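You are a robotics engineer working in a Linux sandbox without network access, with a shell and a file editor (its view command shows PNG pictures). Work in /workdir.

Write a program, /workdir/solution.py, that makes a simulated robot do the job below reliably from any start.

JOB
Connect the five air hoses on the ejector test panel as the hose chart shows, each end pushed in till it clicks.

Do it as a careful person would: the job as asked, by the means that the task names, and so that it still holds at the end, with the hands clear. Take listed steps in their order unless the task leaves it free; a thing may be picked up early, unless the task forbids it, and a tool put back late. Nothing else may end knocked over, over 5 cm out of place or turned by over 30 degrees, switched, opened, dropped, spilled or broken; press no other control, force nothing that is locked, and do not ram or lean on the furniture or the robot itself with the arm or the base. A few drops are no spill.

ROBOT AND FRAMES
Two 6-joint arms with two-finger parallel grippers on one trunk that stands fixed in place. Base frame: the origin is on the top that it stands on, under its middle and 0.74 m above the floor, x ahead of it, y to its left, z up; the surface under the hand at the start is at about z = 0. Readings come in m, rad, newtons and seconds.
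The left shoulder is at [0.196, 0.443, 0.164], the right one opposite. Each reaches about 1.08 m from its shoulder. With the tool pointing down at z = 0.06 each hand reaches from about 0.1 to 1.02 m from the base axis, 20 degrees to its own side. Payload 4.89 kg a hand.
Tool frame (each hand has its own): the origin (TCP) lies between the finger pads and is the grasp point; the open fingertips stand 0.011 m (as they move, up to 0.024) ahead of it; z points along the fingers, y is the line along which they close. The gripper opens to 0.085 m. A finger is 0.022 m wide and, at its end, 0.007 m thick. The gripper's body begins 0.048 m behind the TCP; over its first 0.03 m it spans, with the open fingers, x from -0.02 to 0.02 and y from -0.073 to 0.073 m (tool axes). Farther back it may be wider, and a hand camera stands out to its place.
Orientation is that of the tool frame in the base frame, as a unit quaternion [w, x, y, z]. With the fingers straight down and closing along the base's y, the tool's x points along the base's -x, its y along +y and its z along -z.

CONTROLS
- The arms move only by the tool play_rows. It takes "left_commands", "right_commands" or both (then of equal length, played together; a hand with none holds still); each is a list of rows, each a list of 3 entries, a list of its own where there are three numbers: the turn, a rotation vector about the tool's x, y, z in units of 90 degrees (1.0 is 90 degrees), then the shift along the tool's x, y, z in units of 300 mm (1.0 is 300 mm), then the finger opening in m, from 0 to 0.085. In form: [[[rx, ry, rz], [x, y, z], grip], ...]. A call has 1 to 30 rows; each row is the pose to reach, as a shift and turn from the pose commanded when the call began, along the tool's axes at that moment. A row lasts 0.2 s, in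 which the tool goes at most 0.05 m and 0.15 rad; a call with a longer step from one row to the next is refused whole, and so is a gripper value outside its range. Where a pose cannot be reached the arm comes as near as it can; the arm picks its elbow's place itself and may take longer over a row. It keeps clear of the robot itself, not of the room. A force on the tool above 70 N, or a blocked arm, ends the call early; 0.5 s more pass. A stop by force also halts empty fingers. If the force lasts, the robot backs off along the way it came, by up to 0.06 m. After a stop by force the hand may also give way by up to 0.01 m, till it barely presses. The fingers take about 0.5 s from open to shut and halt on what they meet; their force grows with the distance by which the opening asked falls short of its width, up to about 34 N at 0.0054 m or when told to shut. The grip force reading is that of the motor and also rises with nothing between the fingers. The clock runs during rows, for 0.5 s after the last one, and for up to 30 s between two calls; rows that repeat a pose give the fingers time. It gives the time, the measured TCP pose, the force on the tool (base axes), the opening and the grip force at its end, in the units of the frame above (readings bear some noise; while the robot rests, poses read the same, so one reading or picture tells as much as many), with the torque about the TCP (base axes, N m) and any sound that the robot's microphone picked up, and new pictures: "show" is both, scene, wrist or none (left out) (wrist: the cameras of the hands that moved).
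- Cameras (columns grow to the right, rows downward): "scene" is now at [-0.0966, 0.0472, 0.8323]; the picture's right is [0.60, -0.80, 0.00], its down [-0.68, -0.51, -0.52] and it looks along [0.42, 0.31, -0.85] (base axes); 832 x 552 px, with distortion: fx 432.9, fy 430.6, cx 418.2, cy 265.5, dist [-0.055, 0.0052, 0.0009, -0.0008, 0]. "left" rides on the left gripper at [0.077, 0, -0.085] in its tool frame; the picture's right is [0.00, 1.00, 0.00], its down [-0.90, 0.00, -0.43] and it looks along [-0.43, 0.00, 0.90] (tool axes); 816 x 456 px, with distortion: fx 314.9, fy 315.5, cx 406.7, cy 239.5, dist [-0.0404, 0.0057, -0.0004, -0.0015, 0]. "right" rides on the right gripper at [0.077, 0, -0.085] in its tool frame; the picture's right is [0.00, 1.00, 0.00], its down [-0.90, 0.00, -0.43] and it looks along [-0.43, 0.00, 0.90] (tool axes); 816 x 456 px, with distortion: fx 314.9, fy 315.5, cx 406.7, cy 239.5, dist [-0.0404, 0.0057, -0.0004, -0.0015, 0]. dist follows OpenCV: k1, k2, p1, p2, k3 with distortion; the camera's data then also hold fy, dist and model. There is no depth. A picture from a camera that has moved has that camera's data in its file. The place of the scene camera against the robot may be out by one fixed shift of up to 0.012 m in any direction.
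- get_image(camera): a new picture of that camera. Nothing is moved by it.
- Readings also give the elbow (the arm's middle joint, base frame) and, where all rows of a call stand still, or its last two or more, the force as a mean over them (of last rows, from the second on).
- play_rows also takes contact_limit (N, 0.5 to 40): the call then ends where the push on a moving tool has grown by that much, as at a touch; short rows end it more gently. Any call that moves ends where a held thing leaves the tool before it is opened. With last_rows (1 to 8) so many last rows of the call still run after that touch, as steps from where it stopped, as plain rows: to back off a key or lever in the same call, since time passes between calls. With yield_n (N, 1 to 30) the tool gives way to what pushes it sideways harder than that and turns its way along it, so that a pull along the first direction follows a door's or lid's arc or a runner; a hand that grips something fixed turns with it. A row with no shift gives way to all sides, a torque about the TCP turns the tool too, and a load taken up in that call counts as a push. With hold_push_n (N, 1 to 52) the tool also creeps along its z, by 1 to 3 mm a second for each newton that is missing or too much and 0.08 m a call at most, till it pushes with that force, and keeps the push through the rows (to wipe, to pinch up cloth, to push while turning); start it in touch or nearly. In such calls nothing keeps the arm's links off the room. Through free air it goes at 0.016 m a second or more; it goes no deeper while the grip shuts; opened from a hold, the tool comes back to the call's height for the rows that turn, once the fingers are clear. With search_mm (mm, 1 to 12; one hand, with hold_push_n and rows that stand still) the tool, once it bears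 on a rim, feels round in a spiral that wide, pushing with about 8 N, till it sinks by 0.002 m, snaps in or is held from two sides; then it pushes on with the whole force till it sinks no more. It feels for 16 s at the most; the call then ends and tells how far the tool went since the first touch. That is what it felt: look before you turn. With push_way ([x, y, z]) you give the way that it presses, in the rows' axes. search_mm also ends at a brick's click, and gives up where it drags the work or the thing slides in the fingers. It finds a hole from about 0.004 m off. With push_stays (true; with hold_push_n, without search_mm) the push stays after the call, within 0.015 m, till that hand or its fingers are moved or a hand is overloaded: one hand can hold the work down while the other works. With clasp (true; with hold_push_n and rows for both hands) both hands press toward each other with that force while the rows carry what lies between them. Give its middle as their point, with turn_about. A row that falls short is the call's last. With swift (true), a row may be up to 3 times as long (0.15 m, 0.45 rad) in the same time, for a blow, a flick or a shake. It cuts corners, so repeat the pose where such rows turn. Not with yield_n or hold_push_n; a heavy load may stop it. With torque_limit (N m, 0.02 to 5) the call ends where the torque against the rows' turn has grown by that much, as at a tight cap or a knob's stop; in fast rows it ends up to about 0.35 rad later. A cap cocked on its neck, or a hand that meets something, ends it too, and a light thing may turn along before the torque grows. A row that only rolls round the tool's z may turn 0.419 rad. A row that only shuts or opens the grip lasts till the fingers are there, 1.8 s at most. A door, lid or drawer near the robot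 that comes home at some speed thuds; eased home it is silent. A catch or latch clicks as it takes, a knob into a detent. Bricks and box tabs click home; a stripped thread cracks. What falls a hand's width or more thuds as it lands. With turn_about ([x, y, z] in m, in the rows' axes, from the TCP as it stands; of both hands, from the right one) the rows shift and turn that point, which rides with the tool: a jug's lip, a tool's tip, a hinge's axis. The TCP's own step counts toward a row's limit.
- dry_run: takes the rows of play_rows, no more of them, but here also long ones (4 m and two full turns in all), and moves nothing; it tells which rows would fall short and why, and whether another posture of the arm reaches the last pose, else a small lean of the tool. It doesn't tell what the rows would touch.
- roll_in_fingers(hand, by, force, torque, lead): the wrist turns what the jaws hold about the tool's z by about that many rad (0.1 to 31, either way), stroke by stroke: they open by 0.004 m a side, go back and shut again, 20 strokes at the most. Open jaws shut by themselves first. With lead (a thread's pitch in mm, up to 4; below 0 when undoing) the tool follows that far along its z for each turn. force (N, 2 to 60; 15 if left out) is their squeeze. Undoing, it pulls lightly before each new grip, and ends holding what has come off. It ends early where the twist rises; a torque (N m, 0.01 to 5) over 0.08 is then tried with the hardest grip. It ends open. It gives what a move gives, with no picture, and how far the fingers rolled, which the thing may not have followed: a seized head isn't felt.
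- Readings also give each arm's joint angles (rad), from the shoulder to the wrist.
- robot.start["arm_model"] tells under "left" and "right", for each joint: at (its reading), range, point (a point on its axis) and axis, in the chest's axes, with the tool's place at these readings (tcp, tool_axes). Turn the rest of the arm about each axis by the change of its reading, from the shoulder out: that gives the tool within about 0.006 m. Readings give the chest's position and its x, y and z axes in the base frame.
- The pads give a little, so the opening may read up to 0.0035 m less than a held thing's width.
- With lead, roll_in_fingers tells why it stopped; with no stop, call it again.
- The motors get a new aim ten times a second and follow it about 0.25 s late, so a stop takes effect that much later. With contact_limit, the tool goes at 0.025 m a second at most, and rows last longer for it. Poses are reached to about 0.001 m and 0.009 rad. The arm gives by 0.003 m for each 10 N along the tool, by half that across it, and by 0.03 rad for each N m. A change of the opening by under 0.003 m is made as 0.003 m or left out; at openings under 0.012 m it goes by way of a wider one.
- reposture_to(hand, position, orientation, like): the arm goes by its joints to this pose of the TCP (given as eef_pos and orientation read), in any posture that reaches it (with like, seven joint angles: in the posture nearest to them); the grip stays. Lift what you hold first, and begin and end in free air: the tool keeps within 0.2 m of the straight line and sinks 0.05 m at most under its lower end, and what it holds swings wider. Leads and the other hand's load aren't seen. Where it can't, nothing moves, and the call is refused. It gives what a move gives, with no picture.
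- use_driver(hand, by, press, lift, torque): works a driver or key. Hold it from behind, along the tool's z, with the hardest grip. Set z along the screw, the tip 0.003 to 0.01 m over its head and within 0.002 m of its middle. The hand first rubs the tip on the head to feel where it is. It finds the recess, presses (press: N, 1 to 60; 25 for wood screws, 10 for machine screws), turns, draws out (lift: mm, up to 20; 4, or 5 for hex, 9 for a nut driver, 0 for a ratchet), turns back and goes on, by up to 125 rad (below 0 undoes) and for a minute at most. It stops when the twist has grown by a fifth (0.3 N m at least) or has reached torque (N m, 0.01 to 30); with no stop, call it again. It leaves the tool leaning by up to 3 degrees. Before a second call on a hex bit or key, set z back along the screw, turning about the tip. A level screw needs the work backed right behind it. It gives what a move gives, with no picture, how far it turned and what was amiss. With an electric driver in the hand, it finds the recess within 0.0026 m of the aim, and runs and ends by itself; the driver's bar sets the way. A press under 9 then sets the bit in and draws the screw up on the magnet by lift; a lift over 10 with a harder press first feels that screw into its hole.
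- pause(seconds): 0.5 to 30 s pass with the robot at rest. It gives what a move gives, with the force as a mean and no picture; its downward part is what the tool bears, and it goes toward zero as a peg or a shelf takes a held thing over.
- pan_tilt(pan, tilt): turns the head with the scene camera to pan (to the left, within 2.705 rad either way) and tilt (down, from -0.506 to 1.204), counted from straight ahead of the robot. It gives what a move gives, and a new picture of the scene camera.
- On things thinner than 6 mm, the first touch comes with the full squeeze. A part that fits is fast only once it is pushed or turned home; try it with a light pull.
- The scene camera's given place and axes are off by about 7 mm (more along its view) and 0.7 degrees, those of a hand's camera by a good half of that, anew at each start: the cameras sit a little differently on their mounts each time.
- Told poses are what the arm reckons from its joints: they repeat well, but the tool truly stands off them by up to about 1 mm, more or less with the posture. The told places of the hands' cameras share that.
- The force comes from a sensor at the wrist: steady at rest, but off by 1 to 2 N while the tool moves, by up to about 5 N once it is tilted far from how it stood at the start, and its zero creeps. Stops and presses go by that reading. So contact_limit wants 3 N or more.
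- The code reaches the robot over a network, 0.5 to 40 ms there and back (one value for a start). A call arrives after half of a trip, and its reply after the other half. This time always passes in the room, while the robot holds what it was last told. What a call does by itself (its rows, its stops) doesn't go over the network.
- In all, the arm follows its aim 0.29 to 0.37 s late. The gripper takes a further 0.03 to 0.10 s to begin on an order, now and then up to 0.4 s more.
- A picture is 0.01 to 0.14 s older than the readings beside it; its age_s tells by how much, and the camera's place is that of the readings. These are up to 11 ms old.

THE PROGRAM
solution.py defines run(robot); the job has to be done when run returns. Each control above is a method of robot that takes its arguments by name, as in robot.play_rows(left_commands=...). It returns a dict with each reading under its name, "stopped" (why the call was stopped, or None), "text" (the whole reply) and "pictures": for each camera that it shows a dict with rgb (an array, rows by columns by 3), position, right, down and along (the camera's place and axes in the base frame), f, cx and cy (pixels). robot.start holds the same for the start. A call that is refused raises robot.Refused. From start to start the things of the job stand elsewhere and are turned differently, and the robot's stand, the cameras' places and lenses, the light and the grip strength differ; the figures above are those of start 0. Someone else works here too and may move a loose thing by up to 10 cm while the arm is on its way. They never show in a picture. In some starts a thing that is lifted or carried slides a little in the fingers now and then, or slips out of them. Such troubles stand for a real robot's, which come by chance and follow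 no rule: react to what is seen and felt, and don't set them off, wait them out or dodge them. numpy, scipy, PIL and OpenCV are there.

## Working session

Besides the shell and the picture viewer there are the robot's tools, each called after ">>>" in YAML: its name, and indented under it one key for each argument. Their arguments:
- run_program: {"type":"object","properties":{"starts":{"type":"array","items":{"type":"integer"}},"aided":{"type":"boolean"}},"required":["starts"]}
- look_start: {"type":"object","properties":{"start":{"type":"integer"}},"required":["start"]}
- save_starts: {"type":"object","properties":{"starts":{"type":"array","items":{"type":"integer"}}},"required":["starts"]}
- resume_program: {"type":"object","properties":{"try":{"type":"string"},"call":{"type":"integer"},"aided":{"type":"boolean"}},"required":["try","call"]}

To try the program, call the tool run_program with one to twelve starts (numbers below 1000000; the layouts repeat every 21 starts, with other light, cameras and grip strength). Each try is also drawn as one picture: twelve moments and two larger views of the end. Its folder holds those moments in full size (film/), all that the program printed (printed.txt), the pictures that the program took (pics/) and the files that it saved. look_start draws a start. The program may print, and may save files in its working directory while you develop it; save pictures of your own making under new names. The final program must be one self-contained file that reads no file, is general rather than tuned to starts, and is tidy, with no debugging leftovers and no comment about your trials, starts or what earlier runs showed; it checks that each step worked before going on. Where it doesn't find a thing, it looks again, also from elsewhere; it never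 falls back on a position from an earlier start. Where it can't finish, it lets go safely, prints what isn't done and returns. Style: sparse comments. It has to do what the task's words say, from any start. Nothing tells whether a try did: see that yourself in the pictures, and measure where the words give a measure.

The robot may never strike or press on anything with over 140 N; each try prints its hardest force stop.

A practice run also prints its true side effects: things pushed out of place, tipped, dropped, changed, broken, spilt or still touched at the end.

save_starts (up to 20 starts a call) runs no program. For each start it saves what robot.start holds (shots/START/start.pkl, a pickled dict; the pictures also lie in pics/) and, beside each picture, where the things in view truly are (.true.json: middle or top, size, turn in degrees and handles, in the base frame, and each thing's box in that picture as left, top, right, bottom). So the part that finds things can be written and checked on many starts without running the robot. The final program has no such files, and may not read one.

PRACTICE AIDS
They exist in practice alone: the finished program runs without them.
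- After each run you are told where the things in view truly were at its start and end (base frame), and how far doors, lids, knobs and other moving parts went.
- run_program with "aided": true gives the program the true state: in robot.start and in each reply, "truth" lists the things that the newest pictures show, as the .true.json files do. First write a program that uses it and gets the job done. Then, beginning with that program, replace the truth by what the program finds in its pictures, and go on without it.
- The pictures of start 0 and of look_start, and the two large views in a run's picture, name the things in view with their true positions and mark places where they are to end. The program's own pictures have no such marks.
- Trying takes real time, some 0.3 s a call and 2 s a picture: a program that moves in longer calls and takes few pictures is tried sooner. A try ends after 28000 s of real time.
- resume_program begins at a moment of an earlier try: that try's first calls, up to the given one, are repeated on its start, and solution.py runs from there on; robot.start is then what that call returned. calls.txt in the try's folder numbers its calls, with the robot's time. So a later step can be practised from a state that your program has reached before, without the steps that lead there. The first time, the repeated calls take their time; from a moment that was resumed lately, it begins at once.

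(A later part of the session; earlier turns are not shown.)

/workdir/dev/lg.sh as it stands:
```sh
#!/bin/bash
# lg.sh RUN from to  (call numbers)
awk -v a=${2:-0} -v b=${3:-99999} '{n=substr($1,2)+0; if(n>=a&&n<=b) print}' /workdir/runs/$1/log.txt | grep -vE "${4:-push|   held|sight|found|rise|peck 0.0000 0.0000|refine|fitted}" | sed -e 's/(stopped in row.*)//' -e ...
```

View /workdir/dev/m1.png

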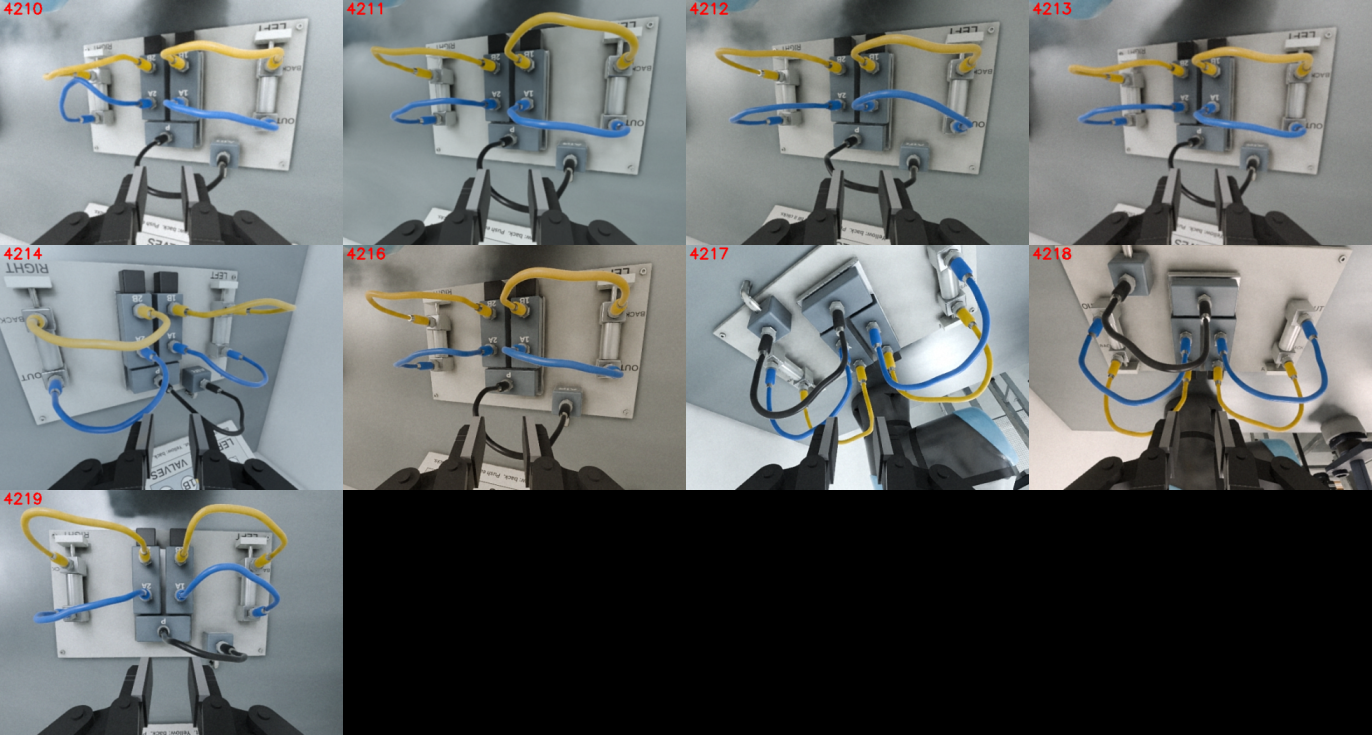

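>>> run_program:
  starts: [630015,630020,840015,840020,315015,315020,630005,630003,630008,840017,315001,315014]

```text
start 630015: the program ran to its end; ended at 1154 s after 584 calls; force stops 0; side effects: none; picture: runs/067_start630015/film.png
truly, at the start (base frame, m): black hose middle [0.22, 0.78, 0.004]; black hose end middle [0.087, 0.769, 0.006], turned -86.0 degrees; black hose end middle [0.352, 0.805, 0.007], turned -79.0 degrees; blue hose middle [0.226, 0.697, 0.004]; blue hose end middle [0.092, 0.709, 0.006], turned -94.0 degrees; blue hose end middle [0.36, 0.691, 0.006], turned -94.0 degrees; yellow hose middle [0.313, 0.77, 0.007]; yellow hose end middle [0.198, 0.839, 0.007], turned -116.0 degrees; yellow hose end middle [0.426, 0.696, 0.007], turned -125.0 degrees; blue hose middle [0.205, 0.162, 0.004]; blue hose end middle [0.079, 0.208, 0.006], turned -109.0 degrees; blue hose end middle [0.334, 0.122, 0.006], turned -109.0 degrees; yellow hose middle [0.268, 0.204, 0.004]; yellow hose end middle [0.134, 0.205, 0.007], turned -89.0 degrees; yellow hose end middle [0.403, 0.208, 0.007], turned -89.0 degrees; yellow cloth middle [0.294, -0.137, 0.021], its own corners [[0.333, -0.096, 0.055], [0.243, -0.061, 0.03], [0.244, -0.195, 0.005], [0.332, -0.23, 0.014]], 29% lying open
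truly, at the end (base frame, m): black hose middle [0.338, 0.497, 0.144]; black hose end middle [0.344, 0.538, 0.074], turned -179.0 degrees; black hose end middle [0.319, 0.453, 0.07], turned 34.0 degrees; blue hose middle [0.29, 0.545, 0.123]; blue hose end middle [0.27, 0.477, 0.07], turned -2.0 degrees; blue hose end middle [0.295, 0.589, 0.063], turned 32.0 degrees; yellow hose middle [0.225, 0.532, 0.137]; yellow hose end middle [0.22, 0.477, 0.07], turned 90.0 degrees; yellow hose end middle [0.224, 0.588, 0.064], turned 5.0 degrees; blue hose middle [0.288, 0.374, 0.136]; blue hose end middle [0.295, 0.318, 0.063], turned -53.0 degrees; blue hose end middle [0.271, 0.429, 0.07], turned -77.0 degrees; yellow hose middle [0.218, 0.374, 0.138]; yellow hose end middle [0.22, 0.428, 0.069], turned 78.0 degrees; yellow hose end middle [0.224, 0.318, 0.064], turned 171.0 degrees; yellow cloth middle [0.294, -0.137, 0.021], its own corners [[0.333, -0.096, 0.055], [0.243, -0.061, 0.03], [0.244, -0.195, 0.005], [0.332, -0.23, 0.014]], 29% lying open
the yellow end clicked in LEFT BACK
the yellow end clicked in 1B
the blue end clicked in 1A
the blue end clicked in LEFT OUT
the black end clicked in P
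the black end clicked in AIR
the yellow end clicked in RIGHT BACK
the yellow end clicked in 2B
the blue end clicked in RIGHT OUT
the free end of the hose in RIGHT OUT cannot be brought to 2A
the blue end clicked in RIGHT OUT
the blue end clicked in 2A
all five hoses are connected

start 630020: the program ran to its end; ended at 1248 s after 660 calls; force stops 0; side effects: none; picture: runs/067_start630020/film.png
truly, at the start (base frame, m): black hose middle [0.4, 0.782, 0.004]; black hose end middle [0.267, 0.799, 0.007], turned -96.0 degrees; black hose end middle [0.534, 0.771, 0.007], turned -96.0 degrees; blue hose middle [0.26, 0.657, 0.007]; blue hose end middle [0.39, 0.621, 0.012], turned -107.0 degrees; yellow hose middle [0.361, 0.713, 0.004]; yellow hose end middle [0.23, 0.744, 0.006], turned -100.0 degrees; yellow hose end middle [0.491, 0.68, 0.006], turned -107.0 degrees; blue hose middle [0.361, 0.138, 0.004]; blue hose end middle [0.229, 0.162, 0.006], turned -99.0 degrees; blue hose end middle [0.494, 0.12, 0.006], turned -99.0 degrees; yellow hose middle [0.306, 0.231, 0.004]; yellow hose end middle [0.438, 0.254, 0.007], turned -81.0 degrees; hose chart middle [0.597, 0.435, 0.133], turned -90.0 degrees; yellow cloth middle [0.294, -0.137, 0.021], its own corners [[0.333, -0.096, 0.055], [0.243, -0.061, 0.03], [0.244, -0.195, 0.005], [0.333, -0.23, 0.014]], 29% lying open; laundry tray middle [0.226, -0.205, 0.015], turned -90.0 degrees
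truly, at the end (base frame, m): black hose middle [0.339, 0.493, 0.144]; black hose end middle [0.321, 0.452, 0.069], turned -23.0 degrees; black hose end middle [0.343, 0.538, 0.073], turned 30.0 degrees; blue hose middle [0.306, 0.524, 0.113]; blue hose end middle [0.295, 0.589, 0.065], turned -73.0 degrees; blue hose end middle [0.271, 0.476, 0.07], turned -25.0 degrees; yellow hose middle [0.22, 0.542, 0.128]; yellow hose end middle [0.225, 0.589, 0.063], turned -111.0 degrees; yellow hose end middle [0.22, 0.477, 0.07], turned -138.0 degrees; blue hose middle [0.282, 0.376, 0.137]; blue hose end middle [0.294, 0.317, 0.063], turned -39.0 degrees; blue hose end middle [0.271, 0.428, 0.07], turned -136.0 degrees; yellow hose middle [0.226, 0.373, 0.137]; yellow hose end middle [0.225, 0.317, 0.063], turned -33.0 degrees; yellow hose end middle [0.22, 0.429, 0.069], turned -83.0 degrees; yellow cloth middle [0.294, -0.137, 0.021], its own corners [[0.333, -0.096, 0.055], [0.243, -0.061, 0.03], [0.244, -0.195, 0.005], [0.333, -0.23, 0.014]], 29% lying open
the yellow end clicked in LEFT BACK
the free end of the hose in LEFT BACK cannot be brought to 1B
the yellow end clicked in LEFT BACK
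the yellow end clicked in 1B
the blue end clicked in 1A
the blue end clicked in LEFT OUT
the black end clicked in AIR
the black end clicked in P
the yellow end clicked in RIGHT BACK
the yellow end clicked in 2B
the blue end clicked in RIGHT OUT
the free end of the hose in RIGHT OUT cannot be brought to 2A
the blue end clicked in RIGHT OUT
the blue end clicked in 2A
all five hoses are connected

start 840015: the program ran to its end; ended at 1465 s after 771 calls; force stops 0; side effects: none; picture: runs/067_start840015/film.png
truly, at the start (base frame, m): black hose middle [0.22, 0.78, 0.004]; black hose end middle [0.352, 0.805, 0.007], turned -79.0 degrees; blue hose middle [0.226, 0.697, 0.004]; blue hose end middle [0.36, 0.691, 0.006], turned -94.0 degrees; yellow hose middle [0.313, 0.77, 0.007]; yellow hose end middle [0.198, 0.839, 0.007], turned -116.0 degrees; yellow hose end middle [0.426, 0.696, 0.007], turned -125.0 degrees; blue hose middle [0.205, 0.162, 0.004]; blue hose end middle [0.079, 0.208, 0.006], turned -109.0 degrees; blue hose end middle [0.334, 0.122, 0.006], turned -109.0 degrees; yellow hose middle [0.268, 0.204, 0.004]; yellow hose end middle [0.134, 0.205, 0.007], turned -89.0 degrees; yellow hose end middle [0.403, 0.208, 0.007], turned -89.0 degrees; hose chart middle [0.592, 0.452, 0.133], turned -90.0 degrees; yellow cloth middle [0.294, -0.137, 0.021], its own corners [[0.333, -0.096, 0.055], [0.243, -0.061, 0.03], [0.244, -0.195, 0.005], [0.332, -0.23, 0.014]], 29% lying open; laundry tray middle [0.226, -0.205, 0.015], turned -90.0 degrees
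truly, at the end (base frame, m): black hose middle [0.337, 0.467, 0.116]; black hose end middle [0.342, 0.536, 0.074], turned -169.0 degrees; black hose end middle [0.32, 0.453, 0.072], turned -50.0 degrees; blue hose middle [0.29, 0.541, 0.121]; blue hose end middle [0.269, 0.476, 0.07], turned -24.0 degrees; blue hose end middle [0.295, 0.589, 0.063], turned 27.0 degrees; yellow hose middle [0.227, 0.532, 0.137]; yellow hose end middle [0.221, 0.477, 0.07], turned 105.0 degrees; yellow hose end middle [0.224, 0.587, 0.064], turned 11.0 degrees; blue hose middle [0.286, 0.374, 0.137]; blue hose end middle [0.294, 0.318, 0.064], turned -73.0 degrees; blue hose end middle [0.27, 0.429, 0.069], turned -54.0 degrees; yellow hose middle [0.221, 0.375, 0.138]; yellow hose end middle [0.221, 0.428, 0.07], turned 99.0 degrees; yellow hose end middle [0.224, 0.318, 0.064], turned 115.0 degrees; yellow cloth middle [0.294, -0.137, 0.021], its own corners [[0.333, -0.096, 0.055], [0.243, -0.061, 0.03], [0.244, -0.195, 0.005], [0.332, -0.23, 0.014]], 29% lying open
the yellow end clicked in LEFT BACK
the yellow end clicked in 1B
the blue end clicked in LEFT OUT
the free end of the hose in LEFT OUT cannot be brought to 1A
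the blue end clicked in 1A
the blue end clicked in LEFT OUT
the black end clicked in P
the black end clicked in AIR
no yellow hose was found within reach
the yellow end clicked in RIGHT BACK
the free end of the hose in RIGHT BACK cannot be brought to 2B
the yellow end clicked in RIGHT BACK
the yellow end clicked in 2B
the blue end clicked in RIGHT OUT
the free end of the hose in RIGHT OUT cannot be brought to 2A
the blue end clicked in RIGHT OUT
the blue end clicked in 2A
all five hoses are connected

start 840020: the program ran to its end; ended at 1569 s after 784 calls; force stops 0; side effects: none; picture: runs/067_start840020/film.png
truly, at the start (base frame, m): black hose middle [0.4, 0.782, 0.004]; black hose end middle [0.267, 0.799, 0.007], turned -96.0 degrees; black hose end middle [0.534, 0.771, 0.007], turned -96.0 degrees; blue hose middle [0.26, 0.657, 0.007]; blue hose end middle [0.131, 0.692, 0.006], turned -104.0 degrees; blue hose end middle [0.39, 0.621, 0.012], turned -107.0 degrees; yellow hose middle [0.361, 0.713, 0.004]; yellow hose end middle [0.23, 0.744, 0.006], turned -100.0 degrees; yellow hose end middle [0.491, 0.68, 0.006], turned -107.0 degrees; blue hose middle [0.361, 0.138, 0.004]; blue hose end middle [0.229, 0.162, 0.006], turned -99.0 degrees; blue hose end middle [0.494, 0.12, 0.006], turned -99.0 degrees; yellow hose middle [0.306, 0.231, 0.004]; yellow hose end middle [0.173, 0.213, 0.007], turned -81.0 degrees; yellow cloth middle [0.294, -0.137, 0.021], its own corners [[0.333, -0.096, 0.055], [0.243, -0.061, 0.03], [0.244, -0.195, 0.005], [0.332, -0.23, 0.014]], 29% lying open; laundry tray middle [0.226, -0.205, 0.015], turned -90.0 degrees
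truly, at the end (base frame, m): black hose middle [0.34, 0.492, 0.142]; black hose end middle [0.344, 0.538, 0.074], turned -161.0 degrees; black hose end middle [0.319, 0.453, 0.069], turned -20.0 degrees; blue hose middle [0.29, 0.529, 0.135]; blue hose end middle [0.295, 0.587, 0.063], turned -63.0 degrees; blue hose end middle [0.27, 0.476, 0.07], turned -39.0 degrees; yellow hose middle [0.232, 0.546, 0.122]; yellow hose end middle [0.22, 0.477, 0.069], turned 14.0 degrees; yellow hose end middle [0.225, 0.589, 0.063], turned 104.0 degrees; blue hose middle [0.28, 0.376, 0.137]; blue hose end middle [0.294, 0.318, 0.063], turned -43.0 degrees; blue hose end middle [0.271, 0.428, 0.069], turned -139.0 degrees; yellow hose middle [0.223, 0.373, 0.138]; yellow hose end middle [0.224, 0.318, 0.063], turned -35.0 degrees; yellow hose end middle [0.22, 0.428, 0.069], turned -94.0 degrees; yellow cloth middle [0.294, -0.137, 0.021], its own corners [[0.333, -0.096, 0.055], [0.243, -0.061, 0.03], [0.244, -0.195, 0.005], [0.332, -0.23, 0.014]], 29% lying open
the yellow end clicked in LEFT BACK
the free end of the hose in LEFT BACK cannot be brought to 1B
the yellow end clicked in LEFT BACK
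the yellow end clicked in 1B
the blue end clicked in 1A
the blue end clicked in LEFT OUT
held by this end, the black hose would fall out of reach
the black end clicked in P
the black end clicked in AIR
the yellow end clicked in RIGHT BACK
the yellow end clicked in 2B
the blue end clicked in RIGHT OUT
the free end of the hose in RIGHT OUT cannot be brought to 2A
the blue end clicked in RIGHT OUT
the blue end clicked in 2A
all five hoses are connected

start 315015: the program ran to its end; ended at 1165 s after 616 calls; force stops 0; side effects: none; picture: runs/067_start315015/film.png
truly, at the start (base frame, m): black hose middle [0.22, 0.78, 0.004]; black hose end middle [0.087, 0.769, 0.006], turned -86.0 degrees; black hose end middle [0.352, 0.805, 0.007], turned -79.0 degrees; blue hose middle [0.226, 0.697, 0.004]; blue hose end middle [0.092, 0.709, 0.006], turned -94.0 degrees; blue hose end middle [0.36, 0.691, 0.006], turned -94.0 degrees; yellow hose middle [0.313, 0.77, 0.007]; yellow hose end middle [0.198, 0.839, 0.007], turned -116.0 degrees; yellow hose end middle [0.426, 0.696, 0.007], turned -125.0 degrees; blue hose middle [0.205, 0.162, 0.004]; blue hose end middle [0.079, 0.208, 0.006], turned -109.0 degrees; blue hose end middle [0.334, 0.122, 0.006], turned -109.0 degrees; yellow hose middle [0.268, 0.204, 0.004]; yellow hose end middle [0.134, 0.205, 0.007], turned -89.0 degrees; yellow hose end middle [0.403, 0.208, 0.007], turned -89.0 degrees; yellow cloth middle [0.294, -0.137, 0.021], its own corners [[0.333, -0.096, 0.055], [0.243, -0.061, 0.03], [0.244, -0.195, 0.005], [0.332, -0.23, 0.014]], 29% lying open
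truly, at the end (base frame, m): black hose middle [0.337, 0.494, 0.142]; black hose end middle [0.343, 0.538, 0.073], turned -180.0 degrees; black hose end middle [0.319, 0.452, 0.069], turned 19.0 degrees; blue hose middle [0.285, 0.535, 0.137]; blue hose end middle [0.27, 0.477, 0.07], turned -12.0 degrees; blue hose end middle [0.295, 0.588, 0.064], turned 40.0 degrees; yellow hose middle [0.225, 0.532, 0.137]; yellow hose end middle [0.221, 0.477, 0.069], turned 89.0 degrees; yellow hose end middle [0.224, 0.588, 0.064], turned 12.0 degrees; blue hose middle [0.287, 0.374, 0.136]; blue hose end middle [0.294, 0.318, 0.063], turned -44.0 degrees; blue hose end middle [0.271, 0.429, 0.07], turned -78.0 degrees; yellow hose middle [0.218, 0.374, 0.138]; yellow hose end middle [0.22, 0.428, 0.07], turned 98.0 degrees; yellow hose end middle [0.224, 0.317, 0.064], turned 175.0 degrees; yellow cloth middle [0.294, -0.137, 0.021], its own corners [[0.333, -0.096, 0.055], [0.243, -0.061, 0.03], [0.244, -0.195, 0.005], [0.332, -0.23, 0.014]], 29% lying open
the yellow end clicked in LEFT BACK
the yellow end clicked in 1B
the blue end clicked in 1A
the blue end clicked in LEFT OUT
the black end clicked in P
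the black end clicked in AIR
the yellow end clicked in RIGHT BACK
the yellow end clicked in 2B
the blue end clicked in RIGHT OUT
the free end of the hose in RIGHT OUT cannot be brought to 2A
the blue end clicked in RIGHT OUT
the blue end clicked in 2A
all five hoses are connected

start 315020: the program ran to its end; ended at 1337 s after 696 calls; force stops 0; side effects: none; picture: runs/067_start315020/film.png
truly, at the start (base frame, m): black hose middle [0.4, 0.782, 0.004]; black hose end middle [0.267, 0.799, 0.007], turned -96.0 degrees; black hose end middle [0.534, 0.771, 0.007], turned -96.0 degrees; blue hose middle [0.26, 0.657, 0.007]; blue hose end middle [0.131, 0.692, 0.006], turned -104.0 degrees; blue hose end middle [0.39, 0.621, 0.012], turned -107.0 degrees; yellow hose middle [0.361, 0.713, 0.004]; yellow hose end middle [0.23, 0.744, 0.006], turned -100.0 degrees; yellow hose end middle [0.491, 0.68, 0.006], turned -107.0 degrees; blue hose middle [0.361, 0.138, 0.004]; blue hose end middle [0.229, 0.162, 0.006], turned -99.0 degrees; blue hose end middle [0.494, 0.12, 0.006], turned -99.0 degrees; yellow hose middle [0.306, 0.231, 0.004]; yellow hose end middle [0.173, 0.213, 0.007], turned -81.0 degrees; yellow cloth middle [0.294, -0.137, 0.021], its own corners [[0.333, -0.096, 0.055], [0.243, -0.061, 0.03], [0.244, -0.195, 0.005], [0.332, -0.23, 0.014]], 29% lying open; laundry tray middle [0.226, -0.205, 0.015], turned -90.0 degrees
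truly, at the end (base frame, m): black hose middle [0.336, 0.492, 0.143]; black hose end middle [0.32, 0.452, 0.069], turned 13.0 degrees; black hose end middle [0.343, 0.538, 0.073], turned -14.0 degrees; blue hose middle [0.288, 0.532, 0.136]; blue hose end middle [0.27, 0.476, 0.07], turned -20.0 degrees; blue hose end middle [0.295, 0.588, 0.063], turned -45.0 degrees; yellow hose middle [0.228, 0.535, 0.137]; yellow hose end middle [0.22, 0.477, 0.07], turned 8.0 degrees; yellow hose end middle [0.224, 0.587, 0.063], turned 97.0 degrees; blue hose middle [0.282, 0.375, 0.136]; blue hose end middle [0.294, 0.317, 0.063], turned -29.0 degrees; blue hose end middle [0.271, 0.429, 0.069], turned -141.0 degrees; yellow hose middle [0.224, 0.373, 0.137]; yellow hose end middle [0.224, 0.317, 0.063], turned -34.0 degrees; yellow hose end middle [0.22, 0.428, 0.069], turned -88.0 degrees; yellow cloth middle [0.294, -0.137, 0.021], its own corners [[0.333, -0.096, 0.055], [0.243, -0.061, 0.03], [0.244, -0.195, 0.005], [0.332, -0.23, 0.014]], 29% lying open
the yellow end clicked in LEFT BACK
the free end of the hose in LEFT BACK cannot be brought to 1B
the yellow end clicked in LEFT BACK
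the yellow end clicked in 1B
the blue end clicked in LEFT OUT
the free end of the hose in LEFT OUT cannot be brought to 1A
the blue end clicked in 1A
the blue end clicked in LEFT OUT
the black end clicked in AIR
the black end clicked in P
the yellow end clicked in RIGHT BACK
the yellow end clicked in 2B
the blue end clicked in RIGHT OUT
the free end of the hose in RIGHT OUT cannot be brought to 2A
the blue end clicked in RIGHT OUT
the blue end clicked in 2A
all five hoses are connected

start 630005: the program ran to its end; ended at 1049 s after 549 calls; force stops 0; side effects: none; picture: runs/067_start630005/film.png
truly, at the start (base frame, m): black hose middle [0.44, 0.693, 0.004]; black hose end middle [0.306, 0.684, 0.007], turned -86.0 degrees; black hose end middle [0.573, 0.712, 0.006], turned -82.0 degrees; blue hose middle [0.471, 0.576, 0.004]; blue hose end middle [0.337, 0.565, 0.006], turned -84.0 degrees; blue hose end middle [0.604, 0.594, 0.006], turned -84.0 degrees; yellow hose middle [0.296, 0.663, 0.009]; yellow hose end middle [0.169, 0.62, 0.006], turned -71.0 degrees; yellow hose end middle [0.419, 0.716, 0.007], turned -65.0 degrees; blue hose middle [0.252, 0.149, 0.008]; blue hose end middle [0.128, 0.201, 0.006], turned -112.0 degrees; blue hose end middle [0.378, 0.104, 0.007], turned -108.0 degrees; yellow hose middle [0.289, 0.118, 0.004]; yellow hose end middle [0.16, 0.082, 0.007], turned -74.0 degrees; yellow hose end middle [0.417, 0.158, 0.007], turned -74.0 degrees; yellow cloth middle [0.344, -0.237, 0.021], its own corners [[0.382, -0.196, 0.055], [0.292, -0.162, 0.03], [0.294, -0.296, 0.005], [0.382, -0.33, 0.014]], 29% lying open
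truly, at the end (base frame, m): black hose middle [0.379, 0.391, 0.144]; black hose end middle [0.393, 0.438, 0.074], turned 168.0 degrees; black hose end middle [0.37, 0.352, 0.07], turned -118.0 degrees; blue hose middle [0.33, 0.27, 0.136]; blue hose end middle [0.32, 0.328, 0.069], turned 120.0 degrees; blue hose end middle [0.345, 0.218, 0.063], turned -119.0 degrees; yellow hose middle [0.27, 0.27, 0.138]; yellow hose end middle [0.27, 0.328, 0.07], turned 119.0 degrees; yellow hose end middle [0.275, 0.218, 0.064], turned -118.0 degrees; blue hose middle [0.321, 0.425, 0.13]; blue hose end middle [0.345, 0.487, 0.063], turned 13.0 degrees; blue hose end middle [0.321, 0.376, 0.07], turned -89.0 degrees; yellow hose middle [0.266, 0.425, 0.133]; yellow hose end middle [0.275, 0.487, 0.063], turned 9.0 degrees; yellow hose end middle [0.271, 0.376, 0.07], turned -96.0 degrees; yellow cloth middle [0.344, -0.237, 0.021], its own corners [[0.382, -0.196, 0.055], [0.292, -0.162, 0.03], [0.294, -0.296, 0.005], [0.382, -0.33, 0.014]], 29% lying open
the yellow end clicked in 2B
the yellow end clicked in RIGHT BACK
the yellow end clicked in LEFT BACK
the yellow end clicked in 1B
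the blue end clicked in 2A
the blue end clicked in RIGHT OUT
the blue end clicked in LEFT OUT
the blue end clicked in 1A
the black end clicked in AIR
the black end clicked in P
all five hoses are connected

start 630003: the program ran to its end; ended at 1185 s after 621 calls; force stops 0; side effects: none; picture: runs/067_start630003/film.png
truly, at the start (base frame, m): black hose middle [0.262, 0.686, 0.005]; black hose end middle [0.13, 0.66, 0.006], turned -79.0 degrees; black hose end middle [0.393, 0.714, 0.007], turned -81.0 degrees; blue hose middle [0.361, 0.635, 0.004]; blue hose end middle [0.227, 0.633, 0.006], turned -88.0 degrees; blue hose end middle [0.495, 0.643, 0.006], turned -88.0 degrees; yellow hose middle [0.362, 0.707, 0.004]; yellow hose end middle [0.229, 0.728, 0.006], turned -100.0 degrees; yellow hose end middle [0.495, 0.7, 0.006], turned -92.0 degrees; blue hose middle [0.285, 0.148, 0.004]; blue hose end middle [0.155, 0.18, 0.006], turned -104.0 degrees; blue hose end middle [0.418, 0.129, 0.006], turned -98.0 degrees; yellow hose middle [0.338, 0.161, 0.007]; yellow hose end middle [0.204, 0.151, 0.007], turned 90.0 degrees; yellow hose end middle [0.472, 0.166, 0.007], turned 93.0 degrees; yellow cloth middle [0.344, -0.187, 0.021], its own corners [[0.382, -0.146, 0.055], [0.292, -0.112, 0.03], [0.294, -0.246, 0.005], [0.382, -0.28, 0.014]], 29% lying open
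truly, at the end (base frame, m): black hose middle [0.386, 0.444, 0.144]; black hose end middle [0.393, 0.488, 0.073], turned -65.0 degrees; black hose end middle [0.37, 0.402, 0.07], turned 107.0 degrees; blue hose middle [0.329, 0.322, 0.137]; blue hose end middle [0.32, 0.379, 0.069], turned 130.0 degrees; blue hose end middle [0.345, 0.268, 0.064], turned -137.0 degrees; yellow hose middle [0.275, 0.322, 0.136]; yellow hose end middle [0.275, 0.267, 0.063], turned 43.0 degrees; yellow hose end middle [0.27, 0.379, 0.07], turned -30.0 degrees; blue hose middle [0.334, 0.482, 0.136]; blue hose end middle [0.344, 0.537, 0.063], turned -6.0 degrees; blue hose end middle [0.321, 0.426, 0.069], turned -146.0 degrees; yellow hose middle [0.275, 0.485, 0.137]; yellow hose end middle [0.275, 0.538, 0.063], turned -96.0 degrees; yellow hose end middle [0.27, 0.426, 0.07], turned 126.0 degrees; yellow cloth middle [0.344, -0.187, 0.021], its own corners [[0.382, -0.146, 0.055], [0.292, -0.112, 0.03], [0.294, -0.246, 0.005], [0.382, -0.28, 0.014]], 29% lying open
the yellow end clicked in 2B
the yellow end clicked in RIGHT BACK
the fingers met something on their way to the yellow end
the yellow end clicked in 1B
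the yellow end clicked in LEFT BACK
the blue end clicked in 2A
the blue end clicked in RIGHT OUT
the blue end clicked in LEFT OUT
the blue end clicked in 1A
the black end clicked in AIR
the black end clicked in P
all five hoses are connected

start 630008: the program ran to its end; ended at 1092 s after 567 calls; force stops 0; side effects: none; picture: runs/067_start630008/film.png
truly, at the start (base frame, m): black hose middle [0.398, 0.744, 0.004]; black hose end middle [0.264, 0.751, 0.007], turned -91.0 degrees; black hose end middle [0.532, 0.744, 0.007], turned -91.0 degrees; blue hose middle [0.447, 0.648, 0.004]; blue hose end middle [0.318, 0.611, 0.006], turned -72.0 degrees; blue hose end middle [0.574, 0.691, 0.006], turned -72.0 degrees; yellow hose middle [0.245, 0.607, 0.004]; yellow hose end middle [0.124, 0.549, 0.007], turned -63.0 degrees; yellow hose end middle [0.364, 0.67, 0.007], turned -63.0 degrees; blue hose middle [0.455, 0.104, 0.004]; blue hose end middle [0.322, 0.092, 0.006], turned -83.0 degrees; blue hose end middle [0.588, 0.123, 0.006], turned -83.0 degrees; yellow hose middle [0.304, 0.184, 0.004]; yellow hose end middle [0.174, 0.22, 0.007], turned -104.0 degrees; yellow hose end middle [0.434, 0.154, 0.007], turned -104.0 degrees; yellow cloth middle [0.344, -0.187, 0.021], its own corners [[0.382, -0.146, 0.055], [0.292, -0.112, 0.03], [0.294, -0.246, 0.005], [0.382, -0.28, 0.014]], 29% lying open
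truly, at the end (base frame, m): black hose middle [0.379, 0.444, 0.145]; black hose end middle [0.393, 0.489, 0.074], turned -157.0 degrees; black hose end middle [0.37, 0.402, 0.07], turned -179.0 degrees; blue hose middle [0.33, 0.321, 0.137]; blue hose end middle [0.32, 0.378, 0.069], turned 131.0 degrees; blue hose end middle [0.345, 0.268, 0.063], turned -122.0 degrees; yellow hose middle [0.269, 0.322, 0.137]; yellow hose end middle [0.27, 0.379, 0.07], turned 137.0 degrees; yellow hose end middle [0.275, 0.268, 0.064], turned -165.0 degrees; blue hose middle [0.326, 0.484, 0.136]; blue hose end middle [0.319, 0.426, 0.069], turned 57.0 degrees; blue hose end middle [0.344, 0.538, 0.064], turned -67.0 degrees; yellow hose middle [0.275, 0.482, 0.137]; yellow hose end middle [0.27, 0.426, 0.07], turned 68.0 degrees; yellow hose end middle [0.275, 0.538, 0.063], turned -2.0 degrees; yellow cloth middle [0.344, -0.187, 0.021], its own corners [[0.382, -0.146, 0.055], [0.292, -0.112, 0.03], [0.294, -0.246, 0.005], [0.382, -0.28, 0.014]], 29% lying open
the yellow end clicked in 2B
the yellow end clicked in RIGHT BACK
the yellow end clicked in 1B
the yellow end clicked in LEFT BACK
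the blue end clicked in 2A
the blue end clicked in RIGHT OUT
the blue end clicked in 1A
the blue end clicked in LEFT OUT
the black end clicked in AIR
the black end clicked in P
all five hoses are connected

start 840017: the program ran to its end; ended at 1200 s after 614 calls; force stops 0; side effects: none; picture: runs/067_start840017/film.png
truly, at the start (base frame, m): black hose middle [0.384, 0.683, 0.004]; black hose end middle [0.25, 0.697, 0.007], turned -95.0 degrees; black hose end middle [0.518, 0.676, 0.007], turned -94.0 degrees; blue hose middle [0.318, 0.552, 0.004]; blue hose end middle [0.184, 0.56, 0.006], turned -92.0 degrees; blue hose end middle [0.453, 0.55, 0.006], turned -92.0 degrees; yellow hose middle [0.32, 0.657, 0.004]; yellow hose end middle [0.189, 0.683, 0.007], turned -100.0 degrees; yellow hose end middle [0.453, 0.637, 0.007], turned -100.0 degrees; blue hose middle [0.355, 0.039, 0.004]; blue hose end middle [0.222, 0.02, 0.006], turned -81.0 degrees; blue hose end middle [0.487, 0.064, 0.006], turned -81.0 degrees; yellow hose middle [0.351, 0.146, 0.004]; yellow hose end middle [0.219, 0.12, 0.007], turned -78.0 degrees; yellow hose end middle [0.482, 0.176, 0.007], turned -78.0 degrees; yellow cloth middle [0.344, -0.237, 0.021], its own corners [[0.382, -0.196, 0.055], [0.292, -0.162, 0.03], [0.294, -0.296, 0.005], [0.382, -0.33, 0.014]], 29% lying open
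truly, at the end (base frame, m): black hose middle [0.385, 0.397, 0.144]; black hose end middle [0.394, 0.438, 0.074], turned 178.0 degrees; black hose end middle [0.369, 0.353, 0.07], turned 3.0 degrees; blue hose middle [0.328, 0.279, 0.136]; blue hose end middle [0.344, 0.219, 0.064], turned 148.0 degrees; blue hose end middle [0.321, 0.329, 0.07], turned -14.0 degrees; yellow hose middle [0.274, 0.272, 0.137]; yellow hose end middle [0.275, 0.218, 0.064], turned 20.0 degrees; yellow hose end middle [0.27, 0.329, 0.069], turned -53.0 degrees; blue hose middle [0.329, 0.431, 0.136]; blue hose end middle [0.344, 0.488, 0.063], turned -4.0 degrees; blue hose end middle [0.321, 0.376, 0.07], turned -129.0 degrees; yellow hose middle [0.265, 0.423, 0.133]; yellow hose end middle [0.274, 0.487, 0.063], turned 4.0 degrees; yellow hose end middle [0.271, 0.376, 0.069], turned -93.0 degrees; yellow cloth middle [0.344, -0.237, 0.021], its own corners [[0.382, -0.196, 0.055], [0.292, -0.162, 0.03], [0.294, -0.296, 0.005], [0.382, -0.33, 0.014]], 29% lying open
the yellow end clicked in 2B
the yellow end clicked in RIGHT BACK
the yellow end clicked in LEFT BACK
the yellow end clicked in 1B
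the blue end clicked in RIGHT OUT
the blue end clicked in 2A
the blue end clicked in LEFT OUT
the blue end clicked in 1A
the black end clicked in P
the black end clicked in AIR
all five hoses are connected

start 315001: the program ran to its end; ended at 1083 s after 553 calls; force stops 0; side effects: none; picture: runs/067_start315001/film.png
truly, at the start (base frame, m): black hose middle [0.263, 0.656, 0.005]; black hose end middle [0.151, 0.582, 0.007], turned 123.0 degrees; black hose end middle [0.379, 0.723, 0.008], turned 120.0 degrees; blue hose middle [0.267, 0.654, 0.007]; blue hose end middle [0.158, 0.731, 0.006], turned -126.0 degrees; blue hose end middle [0.386, 0.59, 0.006], turned -117.0 degrees; yellow hose middle [0.343, 0.68, 0.009]; yellow hose end middle [0.214, 0.716, 0.007], turned -110.0 degrees; yellow hose end middle [0.475, 0.655, 0.006], turned -101.0 degrees; blue hose middle [0.499, 0.121, 0.004]; blue hose end middle [0.365, 0.121, 0.006], turned -89.0 degrees; blue hose end middle [0.633, 0.129, 0.006], turned -88.0 degrees; yellow hose middle [0.29, 0.132, 0.004]; yellow hose end middle [0.165, 0.18, 0.007], turned -109.0 degrees; yellow hose end middle [0.417, 0.089, 0.007], turned -109.0 degrees; yellow cloth middle [0.344, -0.187, 0.021], its own corners [[0.382, -0.146, 0.055], [0.292, -0.112, 0.03], [0.294, -0.246, 0.005], [0.382, -0.28, 0.014]], 29% lying open
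truly, at the end (base frame, m): black hose middle [0.385, 0.446, 0.144]; black hose end middle [0.393, 0.488, 0.073], turned -73.0 degrees; black hose end middle [0.37, 0.402, 0.069], turned 121.0 degrees; blue hose middle [0.338, 0.322, 0.136]; blue hose end middle [0.345, 0.267, 0.063], turned -87.0 degrees; blue hose end middle [0.32, 0.378, 0.069], turned 26.0 degrees; yellow hose middle [0.275, 0.323, 0.136]; yellow hose end middle [0.275, 0.267, 0.063], turned -20.0 degrees; yellow hose end middle [0.27, 0.379, 0.069], turned -8.0 degrees; blue hose middle [0.33, 0.483, 0.137]; blue hose end middle [0.32, 0.426, 0.07], turned 56.0 degrees; blue hose end middle [0.345, 0.537, 0.064], turned -75.0 degrees; yellow hose middle [0.274, 0.483, 0.137]; yellow hose end middle [0.27, 0.426, 0.069], turned 64.0 degrees; yellow hose end middle [0.275, 0.538, 0.064], turned -16.0 degrees; yellow cloth middle [0.344, -0.187, 0.021], its own corners [[0.382, -0.146, 0.055], [0.292, -0.112, 0.03], [0.294, -0.246, 0.005], [0.382, -0.28, 0.014]], 29% lying open
the yellow end clicked in 2B
the yellow end clicked in RIGHT BACK
the yellow end clicked in 1B
the yellow end clicked in LEFT BACK
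the blue end clicked in RIGHT OUT
the blue end clicked in 2A
the blue end clicked in 1A
the blue end clicked in LEFT OUT
the black end clicked in AIR
the black end clicked in P
all five hoses are connected

start 315014: the program ran to its end; ended at 1105 s after 555 calls; force stops 0; side effects: none; picture: runs/067_start315014/film.png
truly, at the start (base frame, m): black hose middle [0.378, 0.789, 0.004]; black hose end middle [0.247, 0.815, 0.007], turned -100.0 degrees; black hose end middle [0.511, 0.768, 0.007], turned -100.0 degrees; blue hose middle [0.293, 0.678, 0.004]; blue hose end middle [0.159, 0.67, 0.006], turned -85.0 degrees; blue hose end middle [0.427, 0.693, 0.006], turned -85.0 degrees; yellow hose middle [0.291, 0.744, 0.004]; yellow hose end middle [0.157, 0.745, 0.007], turned -89.0 degrees; yellow hose end middle [0.425, 0.748, 0.007], turned -89.0 degrees; blue hose middle [0.298, 0.136, 0.004]; blue hose end middle [0.164, 0.144, 0.006], turned -92.0 degrees; blue hose end middle [0.432, 0.134, 0.006], turned -92.0 degrees; yellow hose middle [0.359, 0.227, 0.004]; yellow hose end middle [0.226, 0.207, 0.007], turned -80.0 degrees; yellow hose end middle [0.49, 0.253, 0.007], turned -80.0 degrees; yellow cloth middle [0.344, -0.137, 0.021], its own corners [[0.382, -0.096, 0.055], [0.292, -0.062, 0.03], [0.294, -0.196, 0.005], [0.382, -0.23, 0.014]], 29% lying open
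truly, at the end (base frame, m): black hose middle [0.381, 0.491, 0.144]; black hose end middle [0.37, 0.452, 0.069], turned 76.0 degrees; black hose end middle [0.393, 0.538, 0.074], turned -44.0 degrees; blue hose middle [0.337, 0.371, 0.137]; blue hose end middle [0.345, 0.317, 0.063], turned -50.0 degrees; blue hose end middle [0.32, 0.428, 0.069], turned 15.0 degrees; yellow hose middle [0.27, 0.534, 0.137]; yellow hose end middle [0.275, 0.587, 0.063], turned -106.0 degrees; yellow hose end middle [0.271, 0.476, 0.07], turned -171.0 degrees; blue hose middle [0.325, 0.528, 0.135]; blue hose end middle [0.344, 0.587, 0.063], turned -2.0 degrees; blue hose end middle [0.321, 0.476, 0.07], turned -111.0 degrees; yellow hose middle [0.276, 0.371, 0.137]; yellow hose end middle [0.274, 0.317, 0.064], turned -39.0 degrees; yellow hose end middle [0.271, 0.429, 0.069], turned -82.0 degrees; yellow cloth middle [0.344, -0.137, 0.021], its own corners [[0.382, -0.096, 0.055], [0.292, -0.062, 0.03], [0.294, -0.196, 0.005], [0.382, -0.23, 0.014]], 29% lying open
the yellow end clicked in 1B
the yellow end clicked in LEFT BACK
the yellow end clicked in RIGHT BACK
the yellow end clicked in 2B
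the blue end clicked in RIGHT OUT
the blue end clicked in 2A
the blue end clicked in LEFT OUT
the blue end clicked in 1A
the black end clicked in AIR
the black end clicked in P
all five hoses are connected
```

```bash
cd /workdir
python - <<'E'
import glob,cv2,numpy as np
f=sorted(glob.glob('/workdir/runs/067_start840015/pics/*left.png'))
print(len(f), f[-4:])
ims=[cv2.imread(x)[0:400,100:720] for x in f[-4:]]
cv2.imwrite('/workdir/dev/m1.png',np.vstack([np.hstack(ims[:2]),np.hstack(ims[2:])]))
E
```

```text
174 ['/workdir/runs/067_start840015/pics/823_left.png', '/workdir/runs/067_start840015/pics/825_left.png', '/workdir/runs/067_start840015/pics/827_left.png', '/workdir/runs/067_start840015/pics/829_left.png']
```

View /workdir/dev/m1.png

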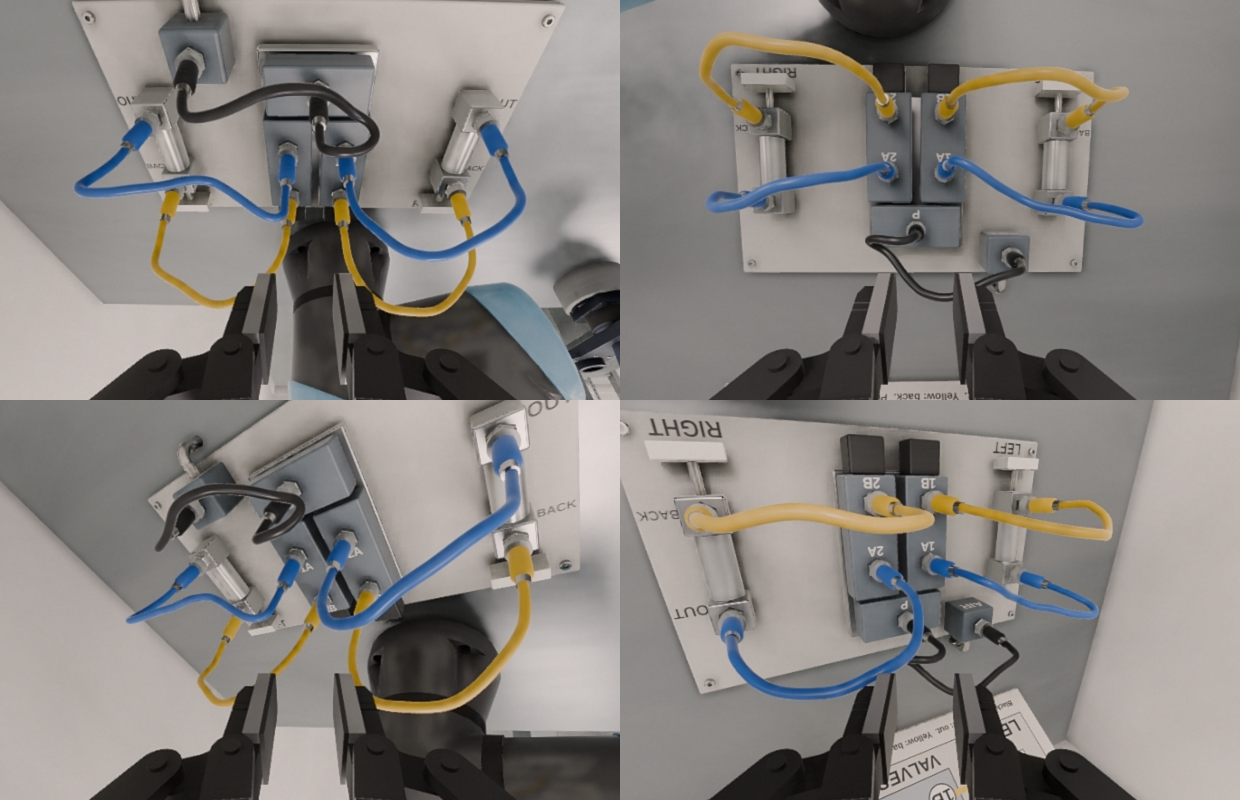

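```bash
cd /workdir; dev/lg.sh 060_start2115 520 645 "push|   held|sight|found|peck 0.0000 0.0000|refine|fitted|carry" 190 | head -60; sed -n '1,2000p' runs/067_start840015/calls.txt | awk '{print $3=="s"?$4:$4}' | sort | uniq -c; ls runs/067_start840015/pics | grep left.png | tr '\n' ' ' | sed 's/_left.png//g' | cut -c300-620
```

```text
[521 994s p129]   closed 0.0127 30.5000 [ 1.5  -1.24 -0.15] [0.0004 0.0001 0.0002]
[521 994s p129]   hold ([-0.0006  0.      0.0226], 0.6088)
[523 995s p130]     draw -0.0085 [ 1.9914 -0.0331  2.4542] 0.0127 {'snap'}
[524 998s p130]       !! None (heard: pop) [0.2969 0.3045 0.1013] F [-0.88 -1.58 -2.12] M [ 0.34 -0.08 -0.11]
[524 998s p130]     draw 0.0120 [-0.5475 -0.0659 -1.286 ] 0.0127 {'snap', 'pop'}
[530 1018s p132]   flop -72.0000 now None None best (RIGHT OUT, 6) 4.0044
[536 1030s p134]   flop -78.0000 now (RIGHT OUT, 6) 3.7622 best (RIGHT OUT, 6) 3.7622
[540 1036s p136]   seat RIGHT OUT way -120.0000 mouth-port [0.2516 0.3473 0.3659]
[555 1056s p136]       !! None (heard: snap) [0.2876 0.3067 0.0806] F [ 0.17 -2.2   8.38] M [ 0.32 -0.41 -0.07]
[559 1065s p136] STEP (blue, (2A, RIGHT OUT)) (RIGHT OUT) 0
[565 1075s p139]   traced 0.9259 [0.4671 0.2767 0.0126] [ 0.5788 -0.1723 -0.797 ] err [ 0.1  3.7 -3.4] yaw -17/-142.0 tilt 37.2/34
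[565 1075s p139]   plan second 4.3326 out -14.5536 0.1769
[569 1086s p141]   plan second 4.4659 out -14.5762 0.1782
[569 1086s p141]   grip 0.1505 [0.4616 0.2644 0.0357] lean 0.6100 depth 0.0095 skew 0.0000 roll [ 0.404  -0.8314  0.3815] back [ 0.404  -0.8314  0.3815]
[571 1088s p142]   standoff [0.4661 0.2729 0.0146] [ 0.5275 -0.1336 -0.839 ] (1.0000, 1.0000, 0.9818) err [-0.9 -0.1 -1.4] yaw -14/-142.0 tilt 33.0/34
[575 1094s p142]   closed 0.0127 31.5000 [-1.12 -1.42 -1.14] [0. 0. 0.]
[575 1094s p142]   hold ([0.0001 0.     0.023 ], 0.6102)
[586 1114s p145]   seat 2A way 20.0000 mouth-port [ 0.0301 -0.5942  0.0716]
[601 1134s p145]      pivot -0.0886 err [ -0.9  -2.3 -24.1] yaw 109/-69.0 tilt 0.2/1
[603 1136s p145]      rock 0.0015 [-0.0533  0.0172  0.0798] [-0.7345  0.0716 11.0209] set()
[604 1137s p145]      rock 0.0015 [ 0.0467  0.0172 -0.0202] [-1.1634 -0.1496 14.5407] set()
[605 1139s p145]      rock 0.0015 [ 0.1467  0.1172 -0.0202] [-1.8227 -0.5201 18.0807] set()
[606 1140s p145]      rock 0.0015 [ 0.0467  0.3172 -0.0202] [-0.4397 -3.5489 21.6401] set()
[607 1141s p145]      rock 0.0015 [-0.2533  0.2172 -2.4202] [ 0.2726  0.2205 17.2815] set()
[608 1142s p145]       !! None (heard: snap) [0.2808 0.4322 0.0885] F [ 0.94  0.44 19.36] M [ 0.38 -0.25 -0.14]
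[608 1142s p145]      rock 0.0015 [-0.5533  0.1172 -3.3202] [ 0.3119  0.821  18.7516] {'snap'}
[611 1147s p145]    exit 0.6821 [0.0346 0.02   0.    ] [0.0465 0.0465 0.1095]
[612 1153s p145]       !! stopped in row 14 (left hand): the force on t () [0.372  0.4926 0.1664] F [-1.2 -1.2 -1.5] M [ 0.1   0.04 -0.07]
[612 1153s p145]    rise barred [0.372  0.4926 0.1664] [-1.2 -1.2 -1.5]
[613 1158s p145]    exit 0.9538 [-0.0173  0.01    0.    ] [-0.0274  0.      0.1095]
[614 1160s p145]       !! stopped in row 3 (left hand): the force on th () [0.3043 0.4483 0.1021] F [4.  0.5 1.3] M [ 0.03  0.09 -0.07]
[614 1160s p145]    rise barred [0.3043 0.4483 0.1021] [4.  0.5 1.3]
[615 1161s p145]    exit 1.0236 [0. 0. 0.] [-0.0274  0.      0.1095]
[616 1163s p145]       !! stopped in row 5 (left hand): the force on th () [0.3048 0.4429 0.1216] F [ 3.6  0.8 -0.5] M [ 0.1  -0.02 -0.06]
[616 1163s p145]    rise barred [0.3048 0.4429 0.1216] [ 3.6  0.8 -0.5]
[617 1165s p145]    exit 1.0752 [-0.0173 -0.01    0.    ] [-0.     -0.      0.1095]
[618 1166s p145]       !! stopped in row 4 (left hand): the force on th () [0.2998 0.4374 0.1015] F [3.5 0.  1.7] M [ 0.17  0.02 -0.14]
[618 1166s p145]    rise barred [0.2998 0.4374 0.1015] [3.5 0.  1.7]
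[619 1167s p145]    exit 0.6821 [0.0346 0.02   0.    ] [0.0465 0.0465 0.1095]
[620 1172s p145]       !! stopped in row 13 (left hand): the force on t () [0.367  0.4853 0.1528] F [-0.6 -2.2 -1.8] M [ 0.08  0.06 -0.05]
[620 1172s p145]    rise barred [0.367  0.4853 0.1528] [-0.6 -2.2 -1.8]
[621 1177s p145]    exit 0.9538 [-0.0173  0.01    0.    ] [-0.0274  0.      0.1095]
[622 1179s p145]       !! stopped in row 4 (left hand): the force on th () [0.3016 0.4494 0.1014] F [ 3.  -1.   0.4] M [ 0.06  0.02 -0.09]
[622 1179s p145]    rise barred [0.3016 0.4494 0.1014] [ 3.  -1.   0.4]
[623 1180s p145]    exit 1.0236 [0. 0. 0.] [-0.0274  0.      0.1095]
[624 1182s p145]       !! stopped in row 4 (left hand): the force on th () [0.3075 0.4438 0.1139] F [ 2.2  0.7 -0.1] M [ 0.11 -0.03 -0.04]
[624 1182s p145]    rise barred [0.3075 0.4438 0.1139] [ 2.2  0.7 -0.1]
[625 1183s p145]    exit 1.0752 [-0.0173 -0.01    0.    ] [-0.     -0.      0.1095]
[626 1184s p145]       !! stopped in row 4 (left hand): the force on th () [0.3001 0.4374 0.102 ] F [3.5 1.6 1.8] M [ 0.05  0.05 -0.05]
[626 1184s p145]    rise barred [0.3001 0.4374 0.102 ] [3.5 1.6 1.8]
[633 1195s p148]   traced 0.9630 [0.2945 0.3196 0.0568] [ 0.0538  0.0423 -0.9977] err [-0.5  1.6 -6.2] yaw 38/-63.0 tilt 3.9/2
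[641 1212s p152]   inspect LEFT BACK False True [-0.9994 -0.1525  0.8186] [0.96 0.82 0.88 1.  ]
[641 1212s p152]   inspect 1B False True [0.7096 0.7372 0.4716] [0.53 0.76 0.83 0.98]
[641 1212s p152]   inspect 1A False True [-0.1624 -0.2133  0.585 ] [0.73 0.96 0.73 1.  ]
[641 1212s p152]   inspect LEFT OUT False True [-0.0116 -0.7341  0.4403] [0.88 0.98 0.88 0.54]
[641 1212s p152]   inspect P False True [-0.3528 -0.2637  1.4404] [0.66 0.65 0.84 0.56]
[641 1212s p152]   inspect AIR False True [-0.5354 -1.8598 -0.4191] [0.92 0.5  0.8  0.98]
[641 1212s p152]   inspect RIGHT BACK False True [-0.7106  0.138   0.373 ] [1.   0.98 0.92 0.73]
[641 1212s p152]   inspect 2B False True [ 0.138  -0.1049  0.3554] [0.98 0.24 0.95 0.82]
[641 1212s p152]   inspect RIGHT OUT False True [0.0957 0.3471 0.058 ] [0.96 0.9  0.48 0.75]
    173 get_image
    598 play_rows
 351 356 358 360 362 384 386 389 391 393 395 408 410 431 433 436 438 440 442 444 446 448 450 453 455 458 460 462 465 467 469 481 483 487 489 491 493 514 516 518 521 523 525 536 538 542 544 546 548 571 573 575 577 579 581 594 596 617 619 621 624 626 629 631 633 635 645 648 652 654 656 658 678 680 682 686 688 690 700 702 
```

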